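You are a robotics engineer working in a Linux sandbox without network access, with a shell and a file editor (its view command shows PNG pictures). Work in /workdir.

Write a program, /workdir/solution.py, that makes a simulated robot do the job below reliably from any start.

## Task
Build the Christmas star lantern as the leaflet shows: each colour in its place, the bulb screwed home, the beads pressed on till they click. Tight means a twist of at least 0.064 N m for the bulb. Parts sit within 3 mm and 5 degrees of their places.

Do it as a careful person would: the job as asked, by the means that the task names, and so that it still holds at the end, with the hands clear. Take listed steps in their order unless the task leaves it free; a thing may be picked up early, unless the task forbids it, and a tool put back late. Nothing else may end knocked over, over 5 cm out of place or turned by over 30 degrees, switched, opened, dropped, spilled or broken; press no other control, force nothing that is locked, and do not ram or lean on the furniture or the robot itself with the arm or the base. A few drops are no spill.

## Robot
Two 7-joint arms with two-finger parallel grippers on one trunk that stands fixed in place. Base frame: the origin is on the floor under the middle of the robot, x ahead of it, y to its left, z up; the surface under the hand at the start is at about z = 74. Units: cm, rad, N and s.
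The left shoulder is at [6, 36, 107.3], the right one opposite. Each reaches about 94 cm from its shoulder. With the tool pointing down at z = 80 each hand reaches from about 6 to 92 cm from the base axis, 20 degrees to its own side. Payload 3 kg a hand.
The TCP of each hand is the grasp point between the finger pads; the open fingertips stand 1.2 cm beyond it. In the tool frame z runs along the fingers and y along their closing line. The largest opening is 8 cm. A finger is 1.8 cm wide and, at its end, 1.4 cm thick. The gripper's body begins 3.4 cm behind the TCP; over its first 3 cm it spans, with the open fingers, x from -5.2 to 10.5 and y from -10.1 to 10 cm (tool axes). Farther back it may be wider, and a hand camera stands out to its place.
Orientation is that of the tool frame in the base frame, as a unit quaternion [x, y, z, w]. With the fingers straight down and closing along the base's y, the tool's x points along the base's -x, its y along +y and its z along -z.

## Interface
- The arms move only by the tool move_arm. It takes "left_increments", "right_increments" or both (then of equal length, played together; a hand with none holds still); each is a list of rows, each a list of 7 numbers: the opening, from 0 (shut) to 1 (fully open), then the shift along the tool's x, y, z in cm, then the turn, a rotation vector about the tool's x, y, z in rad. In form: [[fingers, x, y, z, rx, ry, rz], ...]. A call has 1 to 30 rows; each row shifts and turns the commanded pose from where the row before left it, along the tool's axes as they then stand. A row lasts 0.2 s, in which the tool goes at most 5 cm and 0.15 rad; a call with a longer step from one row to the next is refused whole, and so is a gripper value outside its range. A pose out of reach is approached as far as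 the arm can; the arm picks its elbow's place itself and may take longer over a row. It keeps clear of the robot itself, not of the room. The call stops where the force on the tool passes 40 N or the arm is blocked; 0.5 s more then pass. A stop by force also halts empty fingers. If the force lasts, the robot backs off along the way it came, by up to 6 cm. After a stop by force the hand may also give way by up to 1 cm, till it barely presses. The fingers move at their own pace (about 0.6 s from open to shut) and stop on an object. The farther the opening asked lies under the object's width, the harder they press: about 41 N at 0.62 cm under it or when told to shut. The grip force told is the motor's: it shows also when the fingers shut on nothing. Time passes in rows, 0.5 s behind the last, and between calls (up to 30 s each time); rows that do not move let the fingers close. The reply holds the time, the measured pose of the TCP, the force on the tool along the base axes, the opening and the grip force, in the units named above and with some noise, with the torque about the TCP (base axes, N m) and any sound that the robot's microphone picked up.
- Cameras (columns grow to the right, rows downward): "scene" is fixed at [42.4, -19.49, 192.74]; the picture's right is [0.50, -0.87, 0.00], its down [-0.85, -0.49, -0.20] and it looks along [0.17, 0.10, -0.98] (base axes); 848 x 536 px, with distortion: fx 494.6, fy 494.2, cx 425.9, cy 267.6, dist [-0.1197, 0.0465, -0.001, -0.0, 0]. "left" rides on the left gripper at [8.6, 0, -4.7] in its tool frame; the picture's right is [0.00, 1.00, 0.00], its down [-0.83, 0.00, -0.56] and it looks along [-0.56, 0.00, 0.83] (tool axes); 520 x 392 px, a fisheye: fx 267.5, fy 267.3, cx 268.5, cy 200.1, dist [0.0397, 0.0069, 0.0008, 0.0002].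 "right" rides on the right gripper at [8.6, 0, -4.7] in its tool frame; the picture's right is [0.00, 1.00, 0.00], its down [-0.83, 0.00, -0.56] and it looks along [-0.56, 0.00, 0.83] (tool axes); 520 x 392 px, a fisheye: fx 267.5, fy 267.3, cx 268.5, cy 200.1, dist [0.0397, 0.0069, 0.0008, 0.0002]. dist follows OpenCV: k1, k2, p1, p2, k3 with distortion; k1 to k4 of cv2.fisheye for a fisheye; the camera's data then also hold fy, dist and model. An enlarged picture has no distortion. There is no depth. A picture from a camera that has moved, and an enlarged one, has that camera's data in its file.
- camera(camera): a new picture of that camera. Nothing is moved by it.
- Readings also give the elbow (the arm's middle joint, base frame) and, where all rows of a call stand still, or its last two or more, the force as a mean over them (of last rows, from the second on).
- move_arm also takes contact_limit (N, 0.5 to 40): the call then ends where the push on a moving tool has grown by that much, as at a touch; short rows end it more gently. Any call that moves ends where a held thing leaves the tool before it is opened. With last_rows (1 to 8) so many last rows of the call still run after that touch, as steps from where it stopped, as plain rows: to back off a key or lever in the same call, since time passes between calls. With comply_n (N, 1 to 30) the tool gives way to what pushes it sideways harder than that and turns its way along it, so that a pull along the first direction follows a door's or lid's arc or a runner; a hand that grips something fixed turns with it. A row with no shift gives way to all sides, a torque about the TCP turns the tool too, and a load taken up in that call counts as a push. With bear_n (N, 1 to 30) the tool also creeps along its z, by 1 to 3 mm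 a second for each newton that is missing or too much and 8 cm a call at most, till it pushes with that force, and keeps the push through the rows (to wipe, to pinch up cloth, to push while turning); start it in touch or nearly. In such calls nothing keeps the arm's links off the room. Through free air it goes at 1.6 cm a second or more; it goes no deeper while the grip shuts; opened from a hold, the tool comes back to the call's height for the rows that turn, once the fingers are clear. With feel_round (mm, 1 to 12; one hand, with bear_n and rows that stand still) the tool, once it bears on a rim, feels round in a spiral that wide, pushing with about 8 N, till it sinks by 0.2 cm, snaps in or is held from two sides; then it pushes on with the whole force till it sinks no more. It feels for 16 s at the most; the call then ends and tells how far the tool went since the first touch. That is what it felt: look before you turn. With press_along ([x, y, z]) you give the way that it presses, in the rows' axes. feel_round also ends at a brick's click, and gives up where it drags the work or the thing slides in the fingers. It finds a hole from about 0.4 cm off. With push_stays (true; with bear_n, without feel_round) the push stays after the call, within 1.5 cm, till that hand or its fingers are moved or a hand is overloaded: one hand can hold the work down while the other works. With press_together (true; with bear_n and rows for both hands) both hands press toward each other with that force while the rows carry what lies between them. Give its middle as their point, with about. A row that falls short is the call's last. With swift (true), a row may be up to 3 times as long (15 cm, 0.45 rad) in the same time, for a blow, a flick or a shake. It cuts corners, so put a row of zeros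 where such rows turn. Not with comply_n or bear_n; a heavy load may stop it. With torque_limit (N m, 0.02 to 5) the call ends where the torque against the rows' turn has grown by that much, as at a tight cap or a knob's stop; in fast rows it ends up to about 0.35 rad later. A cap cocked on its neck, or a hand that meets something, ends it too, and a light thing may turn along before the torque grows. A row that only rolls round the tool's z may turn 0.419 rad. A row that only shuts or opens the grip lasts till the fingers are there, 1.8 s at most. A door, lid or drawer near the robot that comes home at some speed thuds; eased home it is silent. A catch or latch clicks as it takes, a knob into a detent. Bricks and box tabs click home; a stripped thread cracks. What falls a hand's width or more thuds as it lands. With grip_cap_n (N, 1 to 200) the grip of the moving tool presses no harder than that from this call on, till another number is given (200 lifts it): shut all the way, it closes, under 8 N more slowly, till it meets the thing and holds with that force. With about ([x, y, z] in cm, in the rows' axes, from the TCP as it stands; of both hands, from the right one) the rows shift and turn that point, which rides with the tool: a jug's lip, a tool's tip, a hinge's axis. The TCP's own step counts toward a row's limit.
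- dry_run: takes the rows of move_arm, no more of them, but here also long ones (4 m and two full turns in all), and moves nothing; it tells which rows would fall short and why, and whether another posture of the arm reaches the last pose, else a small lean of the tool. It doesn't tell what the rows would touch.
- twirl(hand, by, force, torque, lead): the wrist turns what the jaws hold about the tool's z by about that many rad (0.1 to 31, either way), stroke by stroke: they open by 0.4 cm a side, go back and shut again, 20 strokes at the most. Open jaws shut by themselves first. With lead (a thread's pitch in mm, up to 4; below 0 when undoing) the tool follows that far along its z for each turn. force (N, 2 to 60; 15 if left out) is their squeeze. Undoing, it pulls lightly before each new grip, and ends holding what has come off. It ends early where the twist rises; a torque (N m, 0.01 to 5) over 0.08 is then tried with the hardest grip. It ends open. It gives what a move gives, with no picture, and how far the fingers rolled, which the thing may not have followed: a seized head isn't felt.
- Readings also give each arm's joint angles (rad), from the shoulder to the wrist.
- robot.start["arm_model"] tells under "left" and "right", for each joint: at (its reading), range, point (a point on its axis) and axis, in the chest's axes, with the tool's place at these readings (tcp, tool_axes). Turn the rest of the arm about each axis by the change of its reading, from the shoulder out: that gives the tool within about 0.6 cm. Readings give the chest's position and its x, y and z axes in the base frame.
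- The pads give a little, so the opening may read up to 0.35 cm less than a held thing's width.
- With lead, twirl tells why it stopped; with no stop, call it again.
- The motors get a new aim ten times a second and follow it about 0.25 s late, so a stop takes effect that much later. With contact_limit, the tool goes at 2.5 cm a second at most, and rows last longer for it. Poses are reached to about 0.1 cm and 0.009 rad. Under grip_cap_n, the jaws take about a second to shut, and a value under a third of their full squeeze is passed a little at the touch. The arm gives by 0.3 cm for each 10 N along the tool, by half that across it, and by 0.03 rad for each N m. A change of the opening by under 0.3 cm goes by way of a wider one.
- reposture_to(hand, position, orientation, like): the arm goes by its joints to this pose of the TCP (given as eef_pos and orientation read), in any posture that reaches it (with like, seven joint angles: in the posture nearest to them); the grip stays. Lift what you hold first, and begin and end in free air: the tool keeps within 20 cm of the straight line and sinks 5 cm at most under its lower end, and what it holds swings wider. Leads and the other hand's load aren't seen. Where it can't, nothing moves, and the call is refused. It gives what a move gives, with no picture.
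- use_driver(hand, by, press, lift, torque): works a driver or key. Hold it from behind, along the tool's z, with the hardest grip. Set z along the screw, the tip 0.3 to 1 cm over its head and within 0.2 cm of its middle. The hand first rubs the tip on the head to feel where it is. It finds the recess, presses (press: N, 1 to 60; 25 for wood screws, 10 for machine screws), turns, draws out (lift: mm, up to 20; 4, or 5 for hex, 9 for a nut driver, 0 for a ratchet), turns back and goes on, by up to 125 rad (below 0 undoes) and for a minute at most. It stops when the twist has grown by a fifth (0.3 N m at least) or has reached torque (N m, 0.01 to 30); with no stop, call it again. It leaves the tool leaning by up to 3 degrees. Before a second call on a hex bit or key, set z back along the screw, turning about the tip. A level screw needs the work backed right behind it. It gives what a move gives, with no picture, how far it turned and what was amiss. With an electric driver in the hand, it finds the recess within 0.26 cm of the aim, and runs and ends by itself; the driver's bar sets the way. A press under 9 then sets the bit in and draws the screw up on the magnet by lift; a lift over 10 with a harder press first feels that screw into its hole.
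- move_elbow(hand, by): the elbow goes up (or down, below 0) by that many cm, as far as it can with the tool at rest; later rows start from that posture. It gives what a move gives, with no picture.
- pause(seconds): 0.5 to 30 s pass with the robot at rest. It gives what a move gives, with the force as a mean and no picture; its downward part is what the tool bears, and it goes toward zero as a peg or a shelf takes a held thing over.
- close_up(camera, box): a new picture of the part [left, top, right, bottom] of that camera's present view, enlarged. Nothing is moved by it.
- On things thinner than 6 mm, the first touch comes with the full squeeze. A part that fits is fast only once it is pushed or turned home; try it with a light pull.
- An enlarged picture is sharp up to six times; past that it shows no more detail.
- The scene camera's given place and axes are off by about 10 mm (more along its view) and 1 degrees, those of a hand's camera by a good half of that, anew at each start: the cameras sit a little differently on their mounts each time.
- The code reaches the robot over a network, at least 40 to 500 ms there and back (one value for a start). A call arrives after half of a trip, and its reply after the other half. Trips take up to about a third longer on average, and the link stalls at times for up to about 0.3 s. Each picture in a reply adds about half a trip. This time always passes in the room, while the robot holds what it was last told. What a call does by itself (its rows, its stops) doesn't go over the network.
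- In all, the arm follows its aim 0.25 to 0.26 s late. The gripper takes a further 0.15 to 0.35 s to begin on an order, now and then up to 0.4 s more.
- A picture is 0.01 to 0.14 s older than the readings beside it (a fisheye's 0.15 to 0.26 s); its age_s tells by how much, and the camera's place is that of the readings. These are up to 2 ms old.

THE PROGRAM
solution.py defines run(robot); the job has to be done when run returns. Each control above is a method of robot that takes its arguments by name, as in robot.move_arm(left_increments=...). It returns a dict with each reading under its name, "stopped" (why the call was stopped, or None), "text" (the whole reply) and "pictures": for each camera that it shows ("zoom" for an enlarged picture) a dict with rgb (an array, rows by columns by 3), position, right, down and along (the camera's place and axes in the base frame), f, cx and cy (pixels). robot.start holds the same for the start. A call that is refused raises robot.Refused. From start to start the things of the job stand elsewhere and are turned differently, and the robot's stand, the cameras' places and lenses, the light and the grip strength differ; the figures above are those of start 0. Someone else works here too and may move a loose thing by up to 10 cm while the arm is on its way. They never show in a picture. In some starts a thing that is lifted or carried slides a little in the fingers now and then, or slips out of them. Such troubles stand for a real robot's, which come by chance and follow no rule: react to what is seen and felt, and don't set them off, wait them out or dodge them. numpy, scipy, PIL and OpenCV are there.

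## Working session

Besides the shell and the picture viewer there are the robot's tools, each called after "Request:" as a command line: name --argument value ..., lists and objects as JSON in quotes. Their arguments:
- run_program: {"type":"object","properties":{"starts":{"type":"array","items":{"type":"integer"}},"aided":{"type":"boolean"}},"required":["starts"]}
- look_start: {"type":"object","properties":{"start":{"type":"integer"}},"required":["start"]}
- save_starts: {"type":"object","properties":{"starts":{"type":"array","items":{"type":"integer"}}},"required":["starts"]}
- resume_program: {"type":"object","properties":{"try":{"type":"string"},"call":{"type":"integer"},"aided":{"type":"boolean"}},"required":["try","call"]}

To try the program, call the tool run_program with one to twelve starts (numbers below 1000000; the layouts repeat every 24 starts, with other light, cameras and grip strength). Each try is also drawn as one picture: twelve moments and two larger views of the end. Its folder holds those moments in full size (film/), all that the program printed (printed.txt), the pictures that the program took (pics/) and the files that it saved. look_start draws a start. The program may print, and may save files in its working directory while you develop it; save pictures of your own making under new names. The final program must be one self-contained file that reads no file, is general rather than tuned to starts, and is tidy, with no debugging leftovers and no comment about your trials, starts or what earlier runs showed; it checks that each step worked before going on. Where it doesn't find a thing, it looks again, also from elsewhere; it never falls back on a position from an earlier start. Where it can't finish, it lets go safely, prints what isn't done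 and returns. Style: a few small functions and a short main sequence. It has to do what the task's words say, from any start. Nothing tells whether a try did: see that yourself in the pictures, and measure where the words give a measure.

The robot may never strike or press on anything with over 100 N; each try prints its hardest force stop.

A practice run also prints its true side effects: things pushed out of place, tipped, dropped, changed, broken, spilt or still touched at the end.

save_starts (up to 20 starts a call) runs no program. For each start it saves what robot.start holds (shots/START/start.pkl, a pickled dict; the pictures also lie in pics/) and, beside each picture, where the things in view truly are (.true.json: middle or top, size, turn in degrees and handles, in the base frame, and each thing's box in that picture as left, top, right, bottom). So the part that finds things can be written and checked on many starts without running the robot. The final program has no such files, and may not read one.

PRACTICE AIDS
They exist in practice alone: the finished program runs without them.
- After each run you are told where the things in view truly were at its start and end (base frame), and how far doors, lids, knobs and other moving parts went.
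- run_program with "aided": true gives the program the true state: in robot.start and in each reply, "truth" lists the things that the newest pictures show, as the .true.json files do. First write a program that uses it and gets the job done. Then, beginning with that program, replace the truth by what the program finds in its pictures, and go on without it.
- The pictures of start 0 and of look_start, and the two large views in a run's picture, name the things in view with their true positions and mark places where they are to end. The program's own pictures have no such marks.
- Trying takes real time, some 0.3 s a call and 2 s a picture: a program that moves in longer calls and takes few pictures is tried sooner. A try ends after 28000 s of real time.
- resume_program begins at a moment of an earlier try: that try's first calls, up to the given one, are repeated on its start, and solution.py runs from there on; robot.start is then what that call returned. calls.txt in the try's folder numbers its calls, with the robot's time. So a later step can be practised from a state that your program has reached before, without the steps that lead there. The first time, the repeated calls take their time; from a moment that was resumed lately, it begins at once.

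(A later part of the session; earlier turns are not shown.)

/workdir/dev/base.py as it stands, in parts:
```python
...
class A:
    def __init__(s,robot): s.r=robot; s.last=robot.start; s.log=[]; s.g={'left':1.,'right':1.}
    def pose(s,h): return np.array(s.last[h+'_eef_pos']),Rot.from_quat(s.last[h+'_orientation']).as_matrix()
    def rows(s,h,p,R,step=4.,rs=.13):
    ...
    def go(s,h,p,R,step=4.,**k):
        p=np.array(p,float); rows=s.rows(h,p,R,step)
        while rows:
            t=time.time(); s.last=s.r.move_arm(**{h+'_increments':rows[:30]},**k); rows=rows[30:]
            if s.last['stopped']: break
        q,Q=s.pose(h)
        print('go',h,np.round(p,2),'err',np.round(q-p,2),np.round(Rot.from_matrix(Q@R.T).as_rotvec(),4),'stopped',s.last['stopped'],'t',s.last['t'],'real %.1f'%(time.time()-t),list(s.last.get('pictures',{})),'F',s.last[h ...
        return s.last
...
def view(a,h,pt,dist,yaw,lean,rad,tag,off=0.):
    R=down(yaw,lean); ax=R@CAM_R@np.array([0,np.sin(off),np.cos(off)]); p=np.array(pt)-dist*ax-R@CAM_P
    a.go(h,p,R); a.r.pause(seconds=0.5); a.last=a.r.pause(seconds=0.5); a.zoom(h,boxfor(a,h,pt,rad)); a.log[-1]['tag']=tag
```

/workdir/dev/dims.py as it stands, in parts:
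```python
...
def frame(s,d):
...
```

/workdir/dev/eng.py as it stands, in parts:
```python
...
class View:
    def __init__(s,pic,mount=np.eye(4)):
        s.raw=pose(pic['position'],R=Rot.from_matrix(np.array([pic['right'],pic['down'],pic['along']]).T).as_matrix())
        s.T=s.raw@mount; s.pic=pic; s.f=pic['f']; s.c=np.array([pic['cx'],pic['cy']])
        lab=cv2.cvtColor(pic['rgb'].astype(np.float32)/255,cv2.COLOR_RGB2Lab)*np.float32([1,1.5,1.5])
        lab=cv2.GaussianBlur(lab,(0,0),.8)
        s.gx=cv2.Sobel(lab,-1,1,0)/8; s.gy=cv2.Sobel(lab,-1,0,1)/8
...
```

View /tmp/m.png

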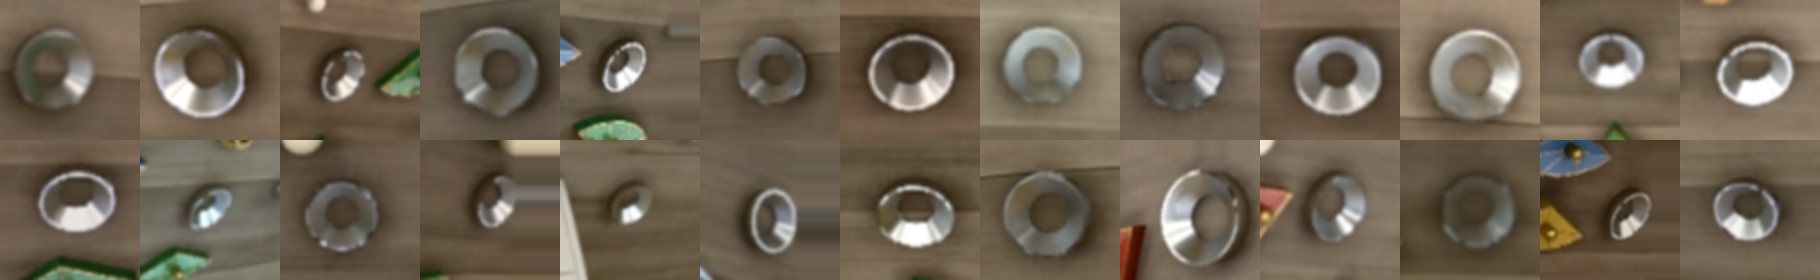

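```bash
mkdir -p /workdir/src; cd /workdir/src; cat > a_geometry.py <<'E'
"""Builds the star lantern: reflector, bulb, star points, fan panes, dome, hoop, beads.

Parts are spotted by colour in the hand cameras' wide pictures and then measured by fitting
edge models to close-ups.  The right hand does the building; a part that it cannot take from
straight above is first brought to a free place near it.  Lengths are in cm, angles in rad.
"""
from dataclasses import dataclass

import cv2
import numpy as np
from numpy.linalg import inv, norm
from scipy.ndimage import gaussian_filter1d, maximum_filter
from scipy.spatial import ConvexHull
from scipy.spatial.transform import Rotation

PI = np.pi
FIFTH = 2 * PI / 5
UP = np.array([0., 0., 1.])


class Trouble(Exception):
    """A step did not work out."""


# ---------------------------------------------------------------- poses

def pose(place=(0, 0, 0), yaw=0., axes=None):
    T = np.eye(4)
    T[:3, :3] = Rotation.from_rotvec(yaw * UP).as_matrix() if axes is None else axes
    T[:3, 3] = place
    return T


def twist(step):
    """The pose made of a shift and a rotation vector."""
    return pose(step[:3], axes=Rotation.from_rotvec(step[3:]).as_matrix())


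def untwist(T):
    return np.r_[T[:3, 3], Rotation.from_matrix(T[:3, :3]).as_rotvec()]


def apply(T, points):
    return np.asarray(points, float) @ T[:3, :3].T + T[:3, 3]


def raised(T, by):
    return pose(by * UP) @ T


def heading(T):
    return np.arctan2(T[1, 0] - T[0, 1], T[0, 0] + T[1, 1])


def tilt(T):
    return np.arccos(np.clip(T[2, 2], -1, 1))


def wrap(angle, period=2 * PI):
    return (angle + period / 2) % period - period / 2


def polar(radius, angle, z=0.):
    radius, angle, z = np.broadcast_arrays(radius, angle, z)
    return np.stack([radius * np.cos(angle), radius * np.sin(angle), z], -1)


def circle(radius, z, centre=(0, 0), count=32):
    return polar(radius, np.arange(count) * 2 * PI / count, z) + [centre[0], centre[1], 0]


def box(xs, ys, zs):
    return np.array([[x, y, z] for x in xs for y in ys for z in zs], float)


# ---------------------------------------------------------------- shapes

def samples(start, end, spacing, wire=0.):
    """Rows of point, direction and wire radius along a line."""
    length = norm(end - start)
    count = max(1, int(length / spacing))
    return [[*(start + t * (end - start)), *((end - start) / length), wire]
            for t in (np.arange(count) + .5) / count]


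class Shape:
    """What a camera sees of a thing: sharp edges, rounded bodies, and solids that hide edges."""

    def __init__(self, spacing=.25):
        self.spacing, self.edges, self.bodies, self.solids = spacing, [], [], []

    def line(self, points, closed=False, wire=0.):
        points = np.array(points, float)
        for a, b in zip(points, np.roll(points, -1, 0) if closed else points[1:]):
            self.edges += samples(a, b, self.spacing, wire)
        return self

    def ring(self, radius, z, centre=(0, 0), count=32):
        return self.line(circle(radius, z, centre, count), closed=True)

    def solid(self, corners):
        self.solids.append(np.unique(ConvexHull(corners).equations.round(5), axis=0))
        return self

    def hollow(self, inner, outer, height):
        for k in range(24):
            self.solid([polar(r, (k + e) * PI / 12, z)
                        for r in (inner + .05, outer) for e in (0, 1) for z in (0, height)])
        return self

    def lathe(self, profile, centre=(0, 0), count=32):
        self.bodies.append(np.concatenate([circle(r, z, centre, count) for r, z in profile]))
        return self.solid(np.concatenate([circle(r, z, centre, 12) for r, z in profile]))

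    def knob(self, foot, top):
        return self.lathe([(.64, foot), (.64, top - .345), (.305, top)]).ring(.305, top, count=12)


FLOOR, RIB_TOP, RIM_TOP, SOCKET_TOP, PIN_TOP, PIN_RING = .62, 1.45, 2.21, 2.27, 4.15, 11.31
HOOP_TOP = .87
FIFTHS = np.arange(5) * FIFTH


def pane_shape(wires, foot, spokes):
    top = np.c_[wires, np.full(len(wires), 1.225)]
    foot = np.c_[foot, np.zeros(len(foot))]
    shape = Shape().line(top, closed=True, wire=.05).line(foot, closed=True)
    for corner in top[spokes]:
        shape.line([corner, corner + (1 - .7 / norm(corner[:2])) * (1.5 * UP - corner)], wire=.04)
    return shape.solid(np.r_[top, foot, [1.45 * UP]]).knob(1.4, 3.)


def point_shape():
    return pane_shape([(3.744, 0), (-1.605, 2.594), (-1.605, -2.594)],
                      [(3.87, 0), (-1.668, 2.708), (-1.668, -2.708)], [0, 1, 2])


def fan_shape():
    def sector(apex, radius, half):
        return np.r_[[[apex, 0]], polar(radius, np.linspace(-half, half, 7))[:, :2] - [7.756, 0]]
    return pane_shape(sector(-2.172, 10.371, .582), sector(-2.248, 10.41, .589), [0, 1, 3, 5, 7])


def dome_shape():
    foot, eaves, crown = polar(4.91, FIFTHS), polar(4.91, FIFTHS, 2.836), polar(1.06, FIFTHS, 6.)
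    shape = Shape().line(foot, closed=True).line(eaves, closed=True, wire=.05)
    for low, high in zip(eaves, crown):
        shape.line([low, high], wire=.05)
    return shape.solid(np.r_[foot, eaves * [.99, .99, 1], crown - .05 * UP]).knob(6., 7.61)


def hoop_shape():
    shape = Shape(.8).ring(9.38, HOOP_TOP, count=96).ring(12.22, HOOP_TOP, count=96)
    for k in range(30):
        size, radius, z = (.88, 10.81, HOOP_TOP + .02) if k % 6 else (.335, PIN_RING, HOOP_TOP)
        shape.ring(size, z, polar(radius, k * PI / 15), 12)
    return shape.hollow(9.38, 12.22, HOOP_TOP)


def bulb_shape():
    glass = [(.93, 1.22), (1.375, 2.06), (1.375, 3.17), (.93, 3.8), (.31, 4.03)]
    return Shape(.2).lathe(glass).lathe([(.6, .1), (.6, 1.22)])


def bead_shape():
    return Shape(.15).lathe([(.8, 0), (.8, 1.15)]).lathe([(.72, 1.15), (.67, 1.46), (.3, 1.71)])


def reflector_shape():
    shape = Shape().ring(2.6, 1.29, count=48).ring(2.4, 1.29, count=48).ring(1.278, .283)
    return shape.ring(2.6, 0, count=48).hollow(2.4, 2.6, 1.29)


def frame_shape(ribs=True):
    shape = Shape(.6).ring(10.5, RIM_TOP, count=96).ring(12.22, RIM_TOP, count=96)
    shape.hollow(10.5, 12.22, RIM_TOP)
    for angle in FIFTHS:
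        pin = [(.297, RIM_TOP), (.297, PIN_TOP - .15), (.18, PIN_TOP)]
        shape.lathe(pin, polar(PIN_RING, angle), 16)
        tip, left, right = polar(10.52, angle), polar(5.2, angle + PI / 5), polar(5.2, angle - PI / 5)
        for a, b in ((tip, left), (right, tip), (right, left)) if ribs else ():
            along = (b - a) / norm(b - a)
            side = .14 * np.cross(UP, along)
            section = [side + FLOOR * UP, side + 1.3 * UP, RIB_TOP * UP, 1.3 * UP - side, FLOOR * UP - side]
            shape.solid([end + corner for end in (a, b) for corner in section])
            for corner in section:
                shape.line([a + .7 * along + corner, b - .7 * along + corner])
    return shape


@dataclass
class Kind:
    """A sort of thing: its looks, its size and how it is held."""
    name: str
    shape: Shape
    colour: str         # it fills the ring 'core' with this colour and leaves the ring 'halo' free
    core: tuple
    halo: tuple
    level: float        # height of what shows that colour
    radius: float
    height: float
    period: float       # the turn after which it looks the same; 0 for a round thing
    width: float = 0.   # between the fingers
    hold: float = 0.    # height of the TCP over its foot


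def fan_kind(colour):
    return Kind(colour + ' fan pane', fan_shape(), colour, (0, 2.1), (6.5, 7.5), 1.2, 5.9, 3., 2 * PI, 1.28, 2.9)


FRAME = Kind('frame', frame_shape(), 'red', (10.7, 12), (13.5, 14.5), 2., 12.3, PIN_TOP, FIFTH)
HOOP = Kind('hoop', hoop_shape(), 'gold', (9.7, 11.9), (13, 14), .8, 12.3, HOOP_TOP, FIFTH, 2.84, 1.32)
DOME = Kind('dome', dome_shape(), 'pale', (0, 3.9), (7, 8), 3., 5., 7.6, FIFTH, 1.28, 7.45)
GREEN, BLUE, YELLOW = fan_kind('green'), fan_kind('blue'), fan_kind('yellow')
POINT = Kind('star point', point_shape(), 'red', (0, 1.9), (4.5, 5.2), 1.2, 3.9, 3., 2 * PI, 1.28, 2.9)
REFLECTOR = Kind('reflector', reflector_shape(), 'steel', (1.5, 2.5), (3.4, 4.2), 1., 2.6, 1.3, 0, 5.2, 1.85)
BULB = Kind('bulb', bulb_shape(), 'white', (0, 1.45), (2.8, 3.4), 2.7, 1.4, 4., 0, 2.76, 2.9)
BEAD = Kind('bead', bead_shape(), 'white', (0, .8), (1.7, 2.3), 1.2, .8, 1.7, 0, 1.6, 1.6)
KINDS = [FRAME, HOOP, DOME, GREEN, BLUE, YELLOW, POINT, REFLECTOR, BULB, BEAD]
E
cat > b_vision.py <<'E'


# ---------------------------------------------------------------- fitting shapes to pictures

class View:
    """One picture of a hand camera; 'mount' corrects the camera's stated pose."""

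    def __init__(self, picture, mount, fingers=()):
        axes = Rotation.from_matrix(np.array([picture[k] for k in ('right', 'down', 'along')]).T)
        self.stated = pose(picture['position'], axes=axes.as_matrix())
        self.T = self.stated @ mount
        self.picture, self.rgb, self.fingers = picture, picture['rgb'], list(fingers)
        lab = cv2.cvtColor(self.rgb.astype(np.float32) / 255, cv2.COLOR_RGB2Lab)
        lab = cv2.GaussianBlur(lab * np.float32([1, 1.5, 1.5]), (0, 0), .8)
        self.slopes = cv2.Sobel(lab, -1, 1, 0) / 8, cv2.Sobel(lab, -1, 0, 1) / 8

    def project(self, points):
        return pixels(self.picture, apply(inv(self.T), points))

    def shows(self, points, margin=4):
        spots = self.project(points)
        ahead = (points - self.T[:3, 3]) @ self.T[:3, 2] > 1
        return ahead & (spots >= margin).all(-1) & (spots < np.array(self.rgb.shape[1::-1]) - margin).all(-1)


def pixels(picture, points):
    """Where points given in the camera's own frame fall in its picture."""
    flat = points[..., :2] / np.maximum(points[..., 2:], 1e-3)
    if picture.get('model') == 'fisheye':
        off = norm(flat, axis=-1, keepdims=True) + 1e-9
        angle = np.arctan(off)
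        flat = flat / off * angle * np.polyval([*picture['dist'][3::-1], 1], angle ** 2)
    return flat * [picture['f'], picture.get('fy', picture['f'])] + [picture['cx'], picture['cy']]


def hidden(points, eye, things):
    """Which points lie behind a solid of one of the things (pairs of shape and pose)."""
    behind = np.zeros(len(points), bool)
    for shape, T in things:
        local, origin = apply(inv(T), points), apply(inv(T), eye)
        for planes in shape.solids:
            near = local @ planes[:, :3].T + planes[:, 3] + .04
            far = planes[:, :3] @ origin + planes[:, 3] + .04
            cut = near / (near - far + 1e-12)
            enters, leaves = np.where(near > far, cut, 0).max(1), np.where(near > far, 1, cut).min(1)
            behind |= enters.clip(0) < leaves.clip(None, 1)
    return behind


def outline(shape, T, view, others=()):
    """The samples of the shape's edges that the view shows, in the base frame."""
    rows = list(shape.edges)
    for body in shape.bodies:
        hull = cv2.convexHull(view.project(apply(T, body)).astype(np.float32), returnPoints=False)[:, 0]
        for a, b in zip(body[hull], body[np.roll(hull, 1)]):
            rows += samples(a, b, min(shape.spacing, .25))
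    rows = np.array(rows)
    rows = np.c_[apply(T, rows[:, :3]), rows[:, 3:6] @ T[:3, :3].T, rows[:, 6]]
    rows = rows[view.shows(rows[:, :3])]
    return rows[~hidden(rows[:, :3], view.T[:3, 3], [(shape, T), *view.fingers, *others])]


def edge_strength(view, rows, span):
    """Normals of the samples in the picture, and how strong an edge lies at each step along them."""
    spots = view.project(rows[:, :3])
    along = view.project(rows[:, :3] + .01 * rows[:, 3:6]) - spots
    along /= norm(along, axis=1, keepdims=True) + 1e-12
    across = along[:, ::-1] * [-1, 1]
    wire = rows[:, 6] * view.picture['f'] / norm(rows[:, :3] - view.T[:3, 3], axis=1)
    strength = 1.
    for side in (wire, -wire):
        steps = np.arange(-span, span + 1.) + side[:, None]
        grid = spots[:, None] + steps[..., None] * across[:, None]
        taps = [(grid + k * along[:, None]).astype(np.float32) for k in (-1.5, 0, 1.5)]
        dx, dy = (sum(cv2.remap(slope, tap, None, cv2.INTER_LINEAR) for tap in taps) / 3 for slope in view.slopes)
        power = [((dx * way[:, None, :1] + dy * way[:, None, 1:]) ** 2).sum(2) for way in (across, along)]
        strength = strength * np.maximum(power[0] - 3 * power[1], 0) ** .25
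    return across, strength


def edge_peaks(strength, count):
    """Offsets and weights of the strongest edges near each sample."""
    before, at, after = strength[:, :-2], strength[:, 1:-1], strength[:, 2:]
    height = np.where((at > before) & (at >= after), at, 0)
    best = np.argsort(-height, axis=1)[:, :count]
    fine = (.5 * (before - after) / np.minimum(before - 2 * at + after, -1e-6)).clip(-.5, .5)
    offset = best - (at.shape[1] - 1) / 2 + np.take_along_axis(fine, best, 1)
    height = np.take_along_axis(height, best, 1)
    return offset, height ** 2 / (height ** 2 + 1) * np.sqrt(height / (height[:, :1] + 1e-6))


def pull_to_edges(effect, peaks, step, so_far, spread, blurs):
    """Refines a small motion, whose 'effect' on the samples is linear, till they lie on edges."""
    offset, weight = peaks
    for blur in blurs:
        near = weight * np.exp(-.5 * ((offset - (effect @ step)[:, None]) / blur) ** 2)
        total = near.sum(1)
        target, trust = (near * offset).sum(1) / (total + 1e-9), .25 * total / (total + .15) / blur ** 2
        step = np.linalg.solve((effect.T * trust) @ effect + np.diag(spread ** -2.),
                               effect.T @ (trust * target) - so_far / spread ** 2)
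    match = weight * np.exp(-.5 * ((offset - (effect @ step)[:, None]) / 1.2) ** 2)
    return match.max(1).mean(), step


def search_edges(effect, strength, spread, blur):
    """A few promising small motions out of many within the spread."""
    span = strength.shape[1] // 2
    reward = gaussian_filter1d(strength / (strength + 2), blur, axis=1)
    reward[:, [0, -1]] = 0
    tries = np.random.default_rng(0).normal(size=(2000, 6)) * spread
    index = np.rint(tries @ effect.T + span).astype(int).clip(0, 2 * span)
    return tries[np.argsort(-reward[np.arange(len(effect)), index].sum(1))[:5]]


def fit(shape, guess, view, spread, others=(), pivot=None, rounds=3):
    """The pose near the guess at which the shape's edges match the picture, and how well (0 to 1).

    'spread' tells how far the guess may be off, as shifts and turns in the pivot's frame.
    """
    pivot = pose(guess[:3, 3]) if pivot is None else pivot
    spread, moved, T, score = np.maximum(spread, 1e-5), np.zeros(6), guess, 0.
    for turn in range(rounds):
        rows = outline(shape, T, view, others)
        if len(rows) < 15:
            return T, 0.
        rows = rows[::1 + len(rows) // (300 if turn == 0 else 900)]
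        spots = view.project(rows[:, :3])
        shifts = np.array([view.project(apply(pivot @ twist(1e-3 * e) @ inv(pivot), rows[:, :3])) - spots
                           for e in np.eye(6)]) / 1e-3
        reach = np.sqrt(((shifts * spread[:, None, None]) ** 2).sum(0).mean())
        span = int(np.clip(3 * reach, 6, 90)) if turn == 0 else 7
        across, strength = edge_strength(view, rows, span)
        effect, peaks = (shifts * across).sum(2).T, edge_peaks(strength, 4 + span // 8)
        blur = max(2., span / 10)
        starts = [np.zeros(6), *(search_edges(effect, strength, spread, blur) if turn == 0 else ())]
        score, step = max((pull_to_edges(effect, peaks, start, moved, spread, np.geomspace(blur, 1, 10))
                           for start in starts), key=lambda result: result[0])
        moved += step
        T = pivot @ twist(moved) @ inv(pivot) @ guess
    return T, score


def sliding(shift, turn=0.):
    """The spread of a thing that stands on something level."""
    return np.array([shift, shift, .02, 0, 0, turn])


def fit_any_turn(kind, place, view, others=()):
    """Fits an upright thing of which only the rough place is known."""
    count = max(1, int(kind.period * kind.radius / 1.2))
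    spread = sliding(.5, .5 * kind.period / count)
    tries = [fit(kind.shape, pose(place, k * kind.period / count), view, spread, others, rounds=1)
             for k in range(count)]
    best = sorted(tries, key=lambda result: -result[1])[:6]
    return max((fit(kind.shape, T, view, spread / 3, others) for T, _ in best), key=lambda result: result[1])


# ---------------------------------------------------------------- spotting things on the table

CELL = .2
GRID = np.stack(np.meshgrid(np.arange(28, 112, CELL), np.arange(-105, 60, CELL), indexing='ij'), -1)


def cell(place):
    index = np.rint((np.asarray(place)[:2] - GRID[0, 0]) / CELL).astype(int)
    return tuple(index.clip(0, np.array(GRID.shape[:2]) - 1))


def around(place, radius):
    return norm(GRID - np.asarray(place)[:2], axis=-1) < radius


def disc(radius, inner=-1.):
    steps = np.arange(-int(radius / CELL), int(radius / CELL) + 1) * CELL
    off = np.hypot(*np.meshgrid(steps, steps))
    return ((off <= radius) & (off >= inner)).astype(np.uint8)


def morph(mask, operation, radius):
    return cv2.morphologyEx(mask.astype(np.uint8), operation, disc(radius)) > 0


def ring_sum(mask, ring):
    kernel = disc(ring[1], ring[0]).astype(np.float32)
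    return cv2.filter2D(mask.astype(np.float32), -1, kernel / kernel.sum(), borderType=cv2.BORDER_CONSTANT)


def largest(mask):
    count, labels, stats, _ = cv2.connectedComponentsWithStats(mask.astype(np.uint8))
    return labels == 1 + stats[1:, cv2.CC_STAT_AREA].argmax() if count > 1 else mask


class TopView:
    """A wide picture laid out on the grid, with its colours sorted against the wood's."""

    def __init__(self, view, level, wood):
        self.eye, self.level = view.T[:3, 3], level + 1.2
        points = np.dstack([GRID, np.full(GRID.shape[:2], self.level)])
        spots = view.project(points).astype(np.float32)
        rays = points - self.eye
        rays /= norm(rays, axis=-1, keepdims=True)
        self.slant = np.arccos(-rays[..., 2])
        self.seen = view.shows(points) & (rays @ view.T[:3, 2] > .58) & (self.slant < 1.02)
        self.seen[self.seen] = ~hidden(points[self.seen], self.eye, view.fingers)
        rgb = cv2.remap(cv2.GaussianBlur(view.rgb.astype(np.float32), (0, 0), .7), spots, None, cv2.INTER_LINEAR)
        rgb = cv2.GaussianBlur(np.log(rgb + 8), (0, 0), .7)
        tones = np.dstack([rgb.mean(2), rgb[..., 0] - rgb[..., 1], rgb[..., 2] - rgb[..., 1]])
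        sample = self.seen & wood
        tones -= np.median(tones[sample if sample.sum() > 500 else self.seen], axis=0)
        light, red, blue = tones.transpose(2, 0, 1)
        plain = self.seen & (np.hypot(red, blue) < .09) & (np.abs(light) < .4)
        weight = cv2.GaussianBlur(plain.astype(np.float32), (0, 0), 20) + .01
        light = light - cv2.GaussianBlur(light * plain, (0, 0), 20) / weight
        self.colours = {name: mask & self.seen for name, mask in self.sort(light, red, blue).items()}

    @staticmethod
    def sort(light, red, blue):
        neutral = (np.abs(red + .06) < .15) & (blue > -.1) & (blue < .33)
        colours = dict(red=(red > .17) & (red > -.9 * blue), green=(red < -.2) & (blue < .05),
                       blue=(blue - red > .5) & (blue > .2), yellow=(blue < -.3) & (np.abs(red - .03) < .12),
                       white=neutral & (light > .33), steel=neutral & (blue - red > .09))
        colours['pale'] = colours['white'] | (colours['steel'] & (light > .1))
        colours['gold'] = ((blue < -.12) & (np.abs(red) < .2)) | (light > .3)
        for name in ('red', 'green', 'blue', 'yellow'):
            colours[name] = morph(colours[name], cv2.MORPH_CLOSE, .8)
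        colours['any'] = (np.hypot(red, blue) > .13) | (light > .33) | colours['steel']
        return colours

    def spot(self, kind, allowed):
        """Places where a thing of that kind seems to stand, the likeliest first, with scores."""
        mask = self.colours[kind.colour]
        seen = ring_sum(self.seen, kind.core)
        halo = self.colours['any'] if kind.colour == 'white' else mask
        score = ring_sum(mask, kind.core) / (seen + 1e-3) - ring_sum(halo, kind.halo)
        score = cv2.GaussianBlur(score * (seen > (.6 if kind.radius > 10 else .95)) * allowed, (0, 0), 1.)
        peaks = (score == maximum_filter(score, int(2 * kind.core[1] / CELL) + 5)) & (score > .5)
        parallax = (self.eye[2] - (self.level - 1.2 + kind.level)) / (self.eye[2] - self.level)
        places = self.eye[:2] + (GRID[peaks] - self.eye[:2]) * parallax
        return sorted(zip(places, score[peaks]), key=lambda found: -found[1])
E
cd /workdir; cat > /tmp/t.py <<'E'
import pickle,json,time
exec(open('src/a_geometry.py').read()+open('src/b_vision.py').read())
np.set_printoptions(precision=1,suppress=True)
def fingers(T,w):
    s=Shape()
    for sg in(1,-1): s.solid(np.r_[box((-1.1,1.1),(sg*(w/2-.1),sg*(w/2+1.7)),(1.4,)),box((-1.5,1.5),(sg*(w/2-.1),sg*(w/2+3.5)),(-3.6,))])
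    s.solid(box((-3,3),(-11,11),(-3.2,-9))); return [(s,T)]
ims=[];tot=0
import collections; SC=collections.defaultdict(list); FP=collections.defaultdict(list)
for s in range(24):
  d=pickle.load(open(f'shots/{s}/start.pkl','rb')); tr=json.load(open(f'shots/{s}/pics/000_scene.true.json'))['things']+json.load(open(f'shots/{s}/pics/000_left.true.json'))['things']+json.load(open(f'shots/{s}/pics/000_right.true.json'))['things']
  for h in('left','right'):
    t0=time.time()
    T=pose(d[h+'_eef_pos'],axes=Rotation.from_quat(d[h+'_orientation']).as_matrix()); v=View(d['pictures'][h],np.eye(4),fingers(T,8))
    tv=TopView(v,74,(GRID[...,0]>52)&(GRID[...,0]<85)); free=np.ones(GRID.shape[:2],bool)
    im=cv2.remap(v.rgb,v.project(np.dstack([GRID,np.full(GRID.shape[:2],75.2)])).astype(np.float32),None,1); im[~tv.seen]//=3
    for k in KINDS:
        for p,sc in tv.spot(k,free):
            ds=[norm(p-t['centre'][:2]) for t in tr if t['name'].split()[-1]==k.name.split()[-1]]
            (SC if min(ds)<2.3 else FP)[k.name].append((round(float(sc),2),s,h[0],np.round(p).tolist()))
            if k is HOOP: free&=~(around(p,13.2)&~around(p,8.5))
            else: free&=~around(p,k.core[1]+1.3)
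            cv2.putText(im,f'{k.name[:3]}{sc:.1f}',tuple(int(c) for c in cell(p)[::-1]),0,.4,(0,255,255))
    tot+=time.time()-t0
    if s in(1,5,9,14): ims.append(im)
print(tot/48)
for k in SC: print(k,len(SC[k]),np.percentile([c[0] for c in SC[k]],[0,10,50]).round(2).tolist(),'FP',len(FP[k]),sorted(FP[k])[::-1][:8] if k!='bead' else '')
cv2.imwrite('/tmp/m.png',np.vstack([np.hstack(ims[i:i+2]) for i in range(0,8,2)])[...,::-1])
E
python3 /tmp/t.py
```

```text
2.4073681036631265
frame 26 [0.65, 0.89, 0.99] FP 7 [(1.0, 14, 'r', [60.0, -31.0]), (1.0, 9, 'l', [65.0, -9.0]), (1.0, 2, 'r', [66.0, -22.0]), (0.99, 14, 'l', [60.0, -29.0]), (0.99, 10, 'r', [67.0, -15.0]), (0.85, 22, 'l', [72.0, -12.0]), (0.55, 10, 'l', [65.0, -13.0])]
green fan pane 62 [0.95, 0.99, 1.0] FP 12 [(1.0, 12, 'l', [81.0, 11.0]), (1.0, 8, 'r', [71.0, 10.0]), (1.0, 2, 'r', [66.0, 18.0]), (1.0, 1, 'r', [69.0, 14.0]), (1.0, 0, 'r', [69.0, 22.0]), (0.99, 9, 'r', [75.0, 23.0]), (0.99, 9, 'l', [74.0, 25.0]), (0.96, 16, 'r', [69.0, 21.0])]
blue fan pane 80 [0.77, 0.95, 0.99] FP 12 [(1.0, 14, 'r', [52.0, -4.0]), (1.0, 0, 'r', [79.0, 7.0]), (0.99, 12, 'l', [79.0, -7.0]), (0.99, 5, 'r', [76.0, 3.0]), (0.99, 2, 'r', [77.0, -0.0]), (0.89, 20, 'r', [79.0, -5.0]), (0.87, 6, 'l', [72.0, 7.0]), (0.86, 23, 'r', [56.0, -11.0])]
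yellow fan pane 45 [0.93, 0.96, 1.0] FP 131 [(1.0, 14, 'r', [65.0, -11.0]), (1.0, 2, 'r', [67.0, 3.0]), (0.98, 5, 'r', [67.0, 15.0]), (0.98, 3, 'l', [104.0, 11.0]), (0.96, 13, 'l', [109.0, 7.0]), (0.95, 21, 'l', [99.0, 36.0]), (0.93, 7, 'l', [85.0, 52.0]), (0.91, 12, 'l', [69.0, 38.0])]
star point 84 [0.52, 0.88, 0.95] FP 44 [(1.0, 2, 'r', [64.0, -72.0]), (0.99, 5, 'r', [75.0, 15.0]), (0.98, 9, 'r', [53.0, 13.0]), (0.96, 14, 'r', [48.0, -13.0]), (0.96, 0, 'r', [53.0, 7.0]), (0.92, 4, 'l', [51.0, 6.0]), (0.89, 4, 'r', [50.0, -59.0]), (0.85, 20, 'l', [67.0, -13.0])]
reflector 27 [0.54, 0.64, 0.85] FP 97 [(0.77, 21, 'r', [65.0, 8.0]), (0.77, 21, 'l', [86.0, -48.0]), (0.72, 16, 'l', [88.0, -6.0]), (0.71, 14, 'r', [68.0, -60.0]), (0.7, 10, 'r', [92.0, -32.0]), (0.69, 18, 'l', [88.0, -7.0]), (0.67, 16, 'r', [52.0, -50.0]), (0.66, 12, 'l', [67.0, -28.0])]
bulb 36 [0.58, 0.74, 0.86] FP 36 [(0.77, 5, 'r', [84.0, 1.0]), (0.74, 22, 'r', [94.0, -31.0]), (0.74, 19, 'r', [59.0, 12.0]), (0.74, 8, 'r', [91.0, -38.0]), (0.67, 3, 'r', [67.0, 22.0]), (0.63, 19, 'l', [88.0, -10.0]), (0.63, 10, 'r', [91.0, 0.0]), (0.63, 9, 'r', [93.0, -18.0])]
bead 32 [0.51, 0.67, 0.78] FP 158 
hoop 22 [0.81, 0.89, 0.93] FP 24 [(0.69, 21, 'r', [97.0, -43.0]), (0.67, 4, 'r', [98.0, -23.0]), (0.66, 20, 'l', [78.0, 52.0]), (0.66, 6, 'l', [63.0, 56.0]), (0.65, 17, 'r', [99.0, -21.0]), (0.64, 1, 'l', [69.0, 56.0]), (0.63, 17, 'r', [100.0, -40.0]), (0.61, 23, 'r', [101.0, -46.0])]
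dome 21 [0.78, 0.81, 0.95] FP 131 [(0.96, 11, 'r', [86.0, -27.0]), (0.96, 2, 'r', [87.0, -35.0]), (0.94, 22, 'l', [45.0, 55.0]), (0.93, 18, 'r', [90.0, -7.0]), (0.93, 13, 'l', [94.0, 1.0]), (0.93, 5, 'r', [89.0, -33.0]), (0.93, 5, 'l', [86.0, -0.0]), (0.91, 0, 'r', [89.0, -24.0])]
```

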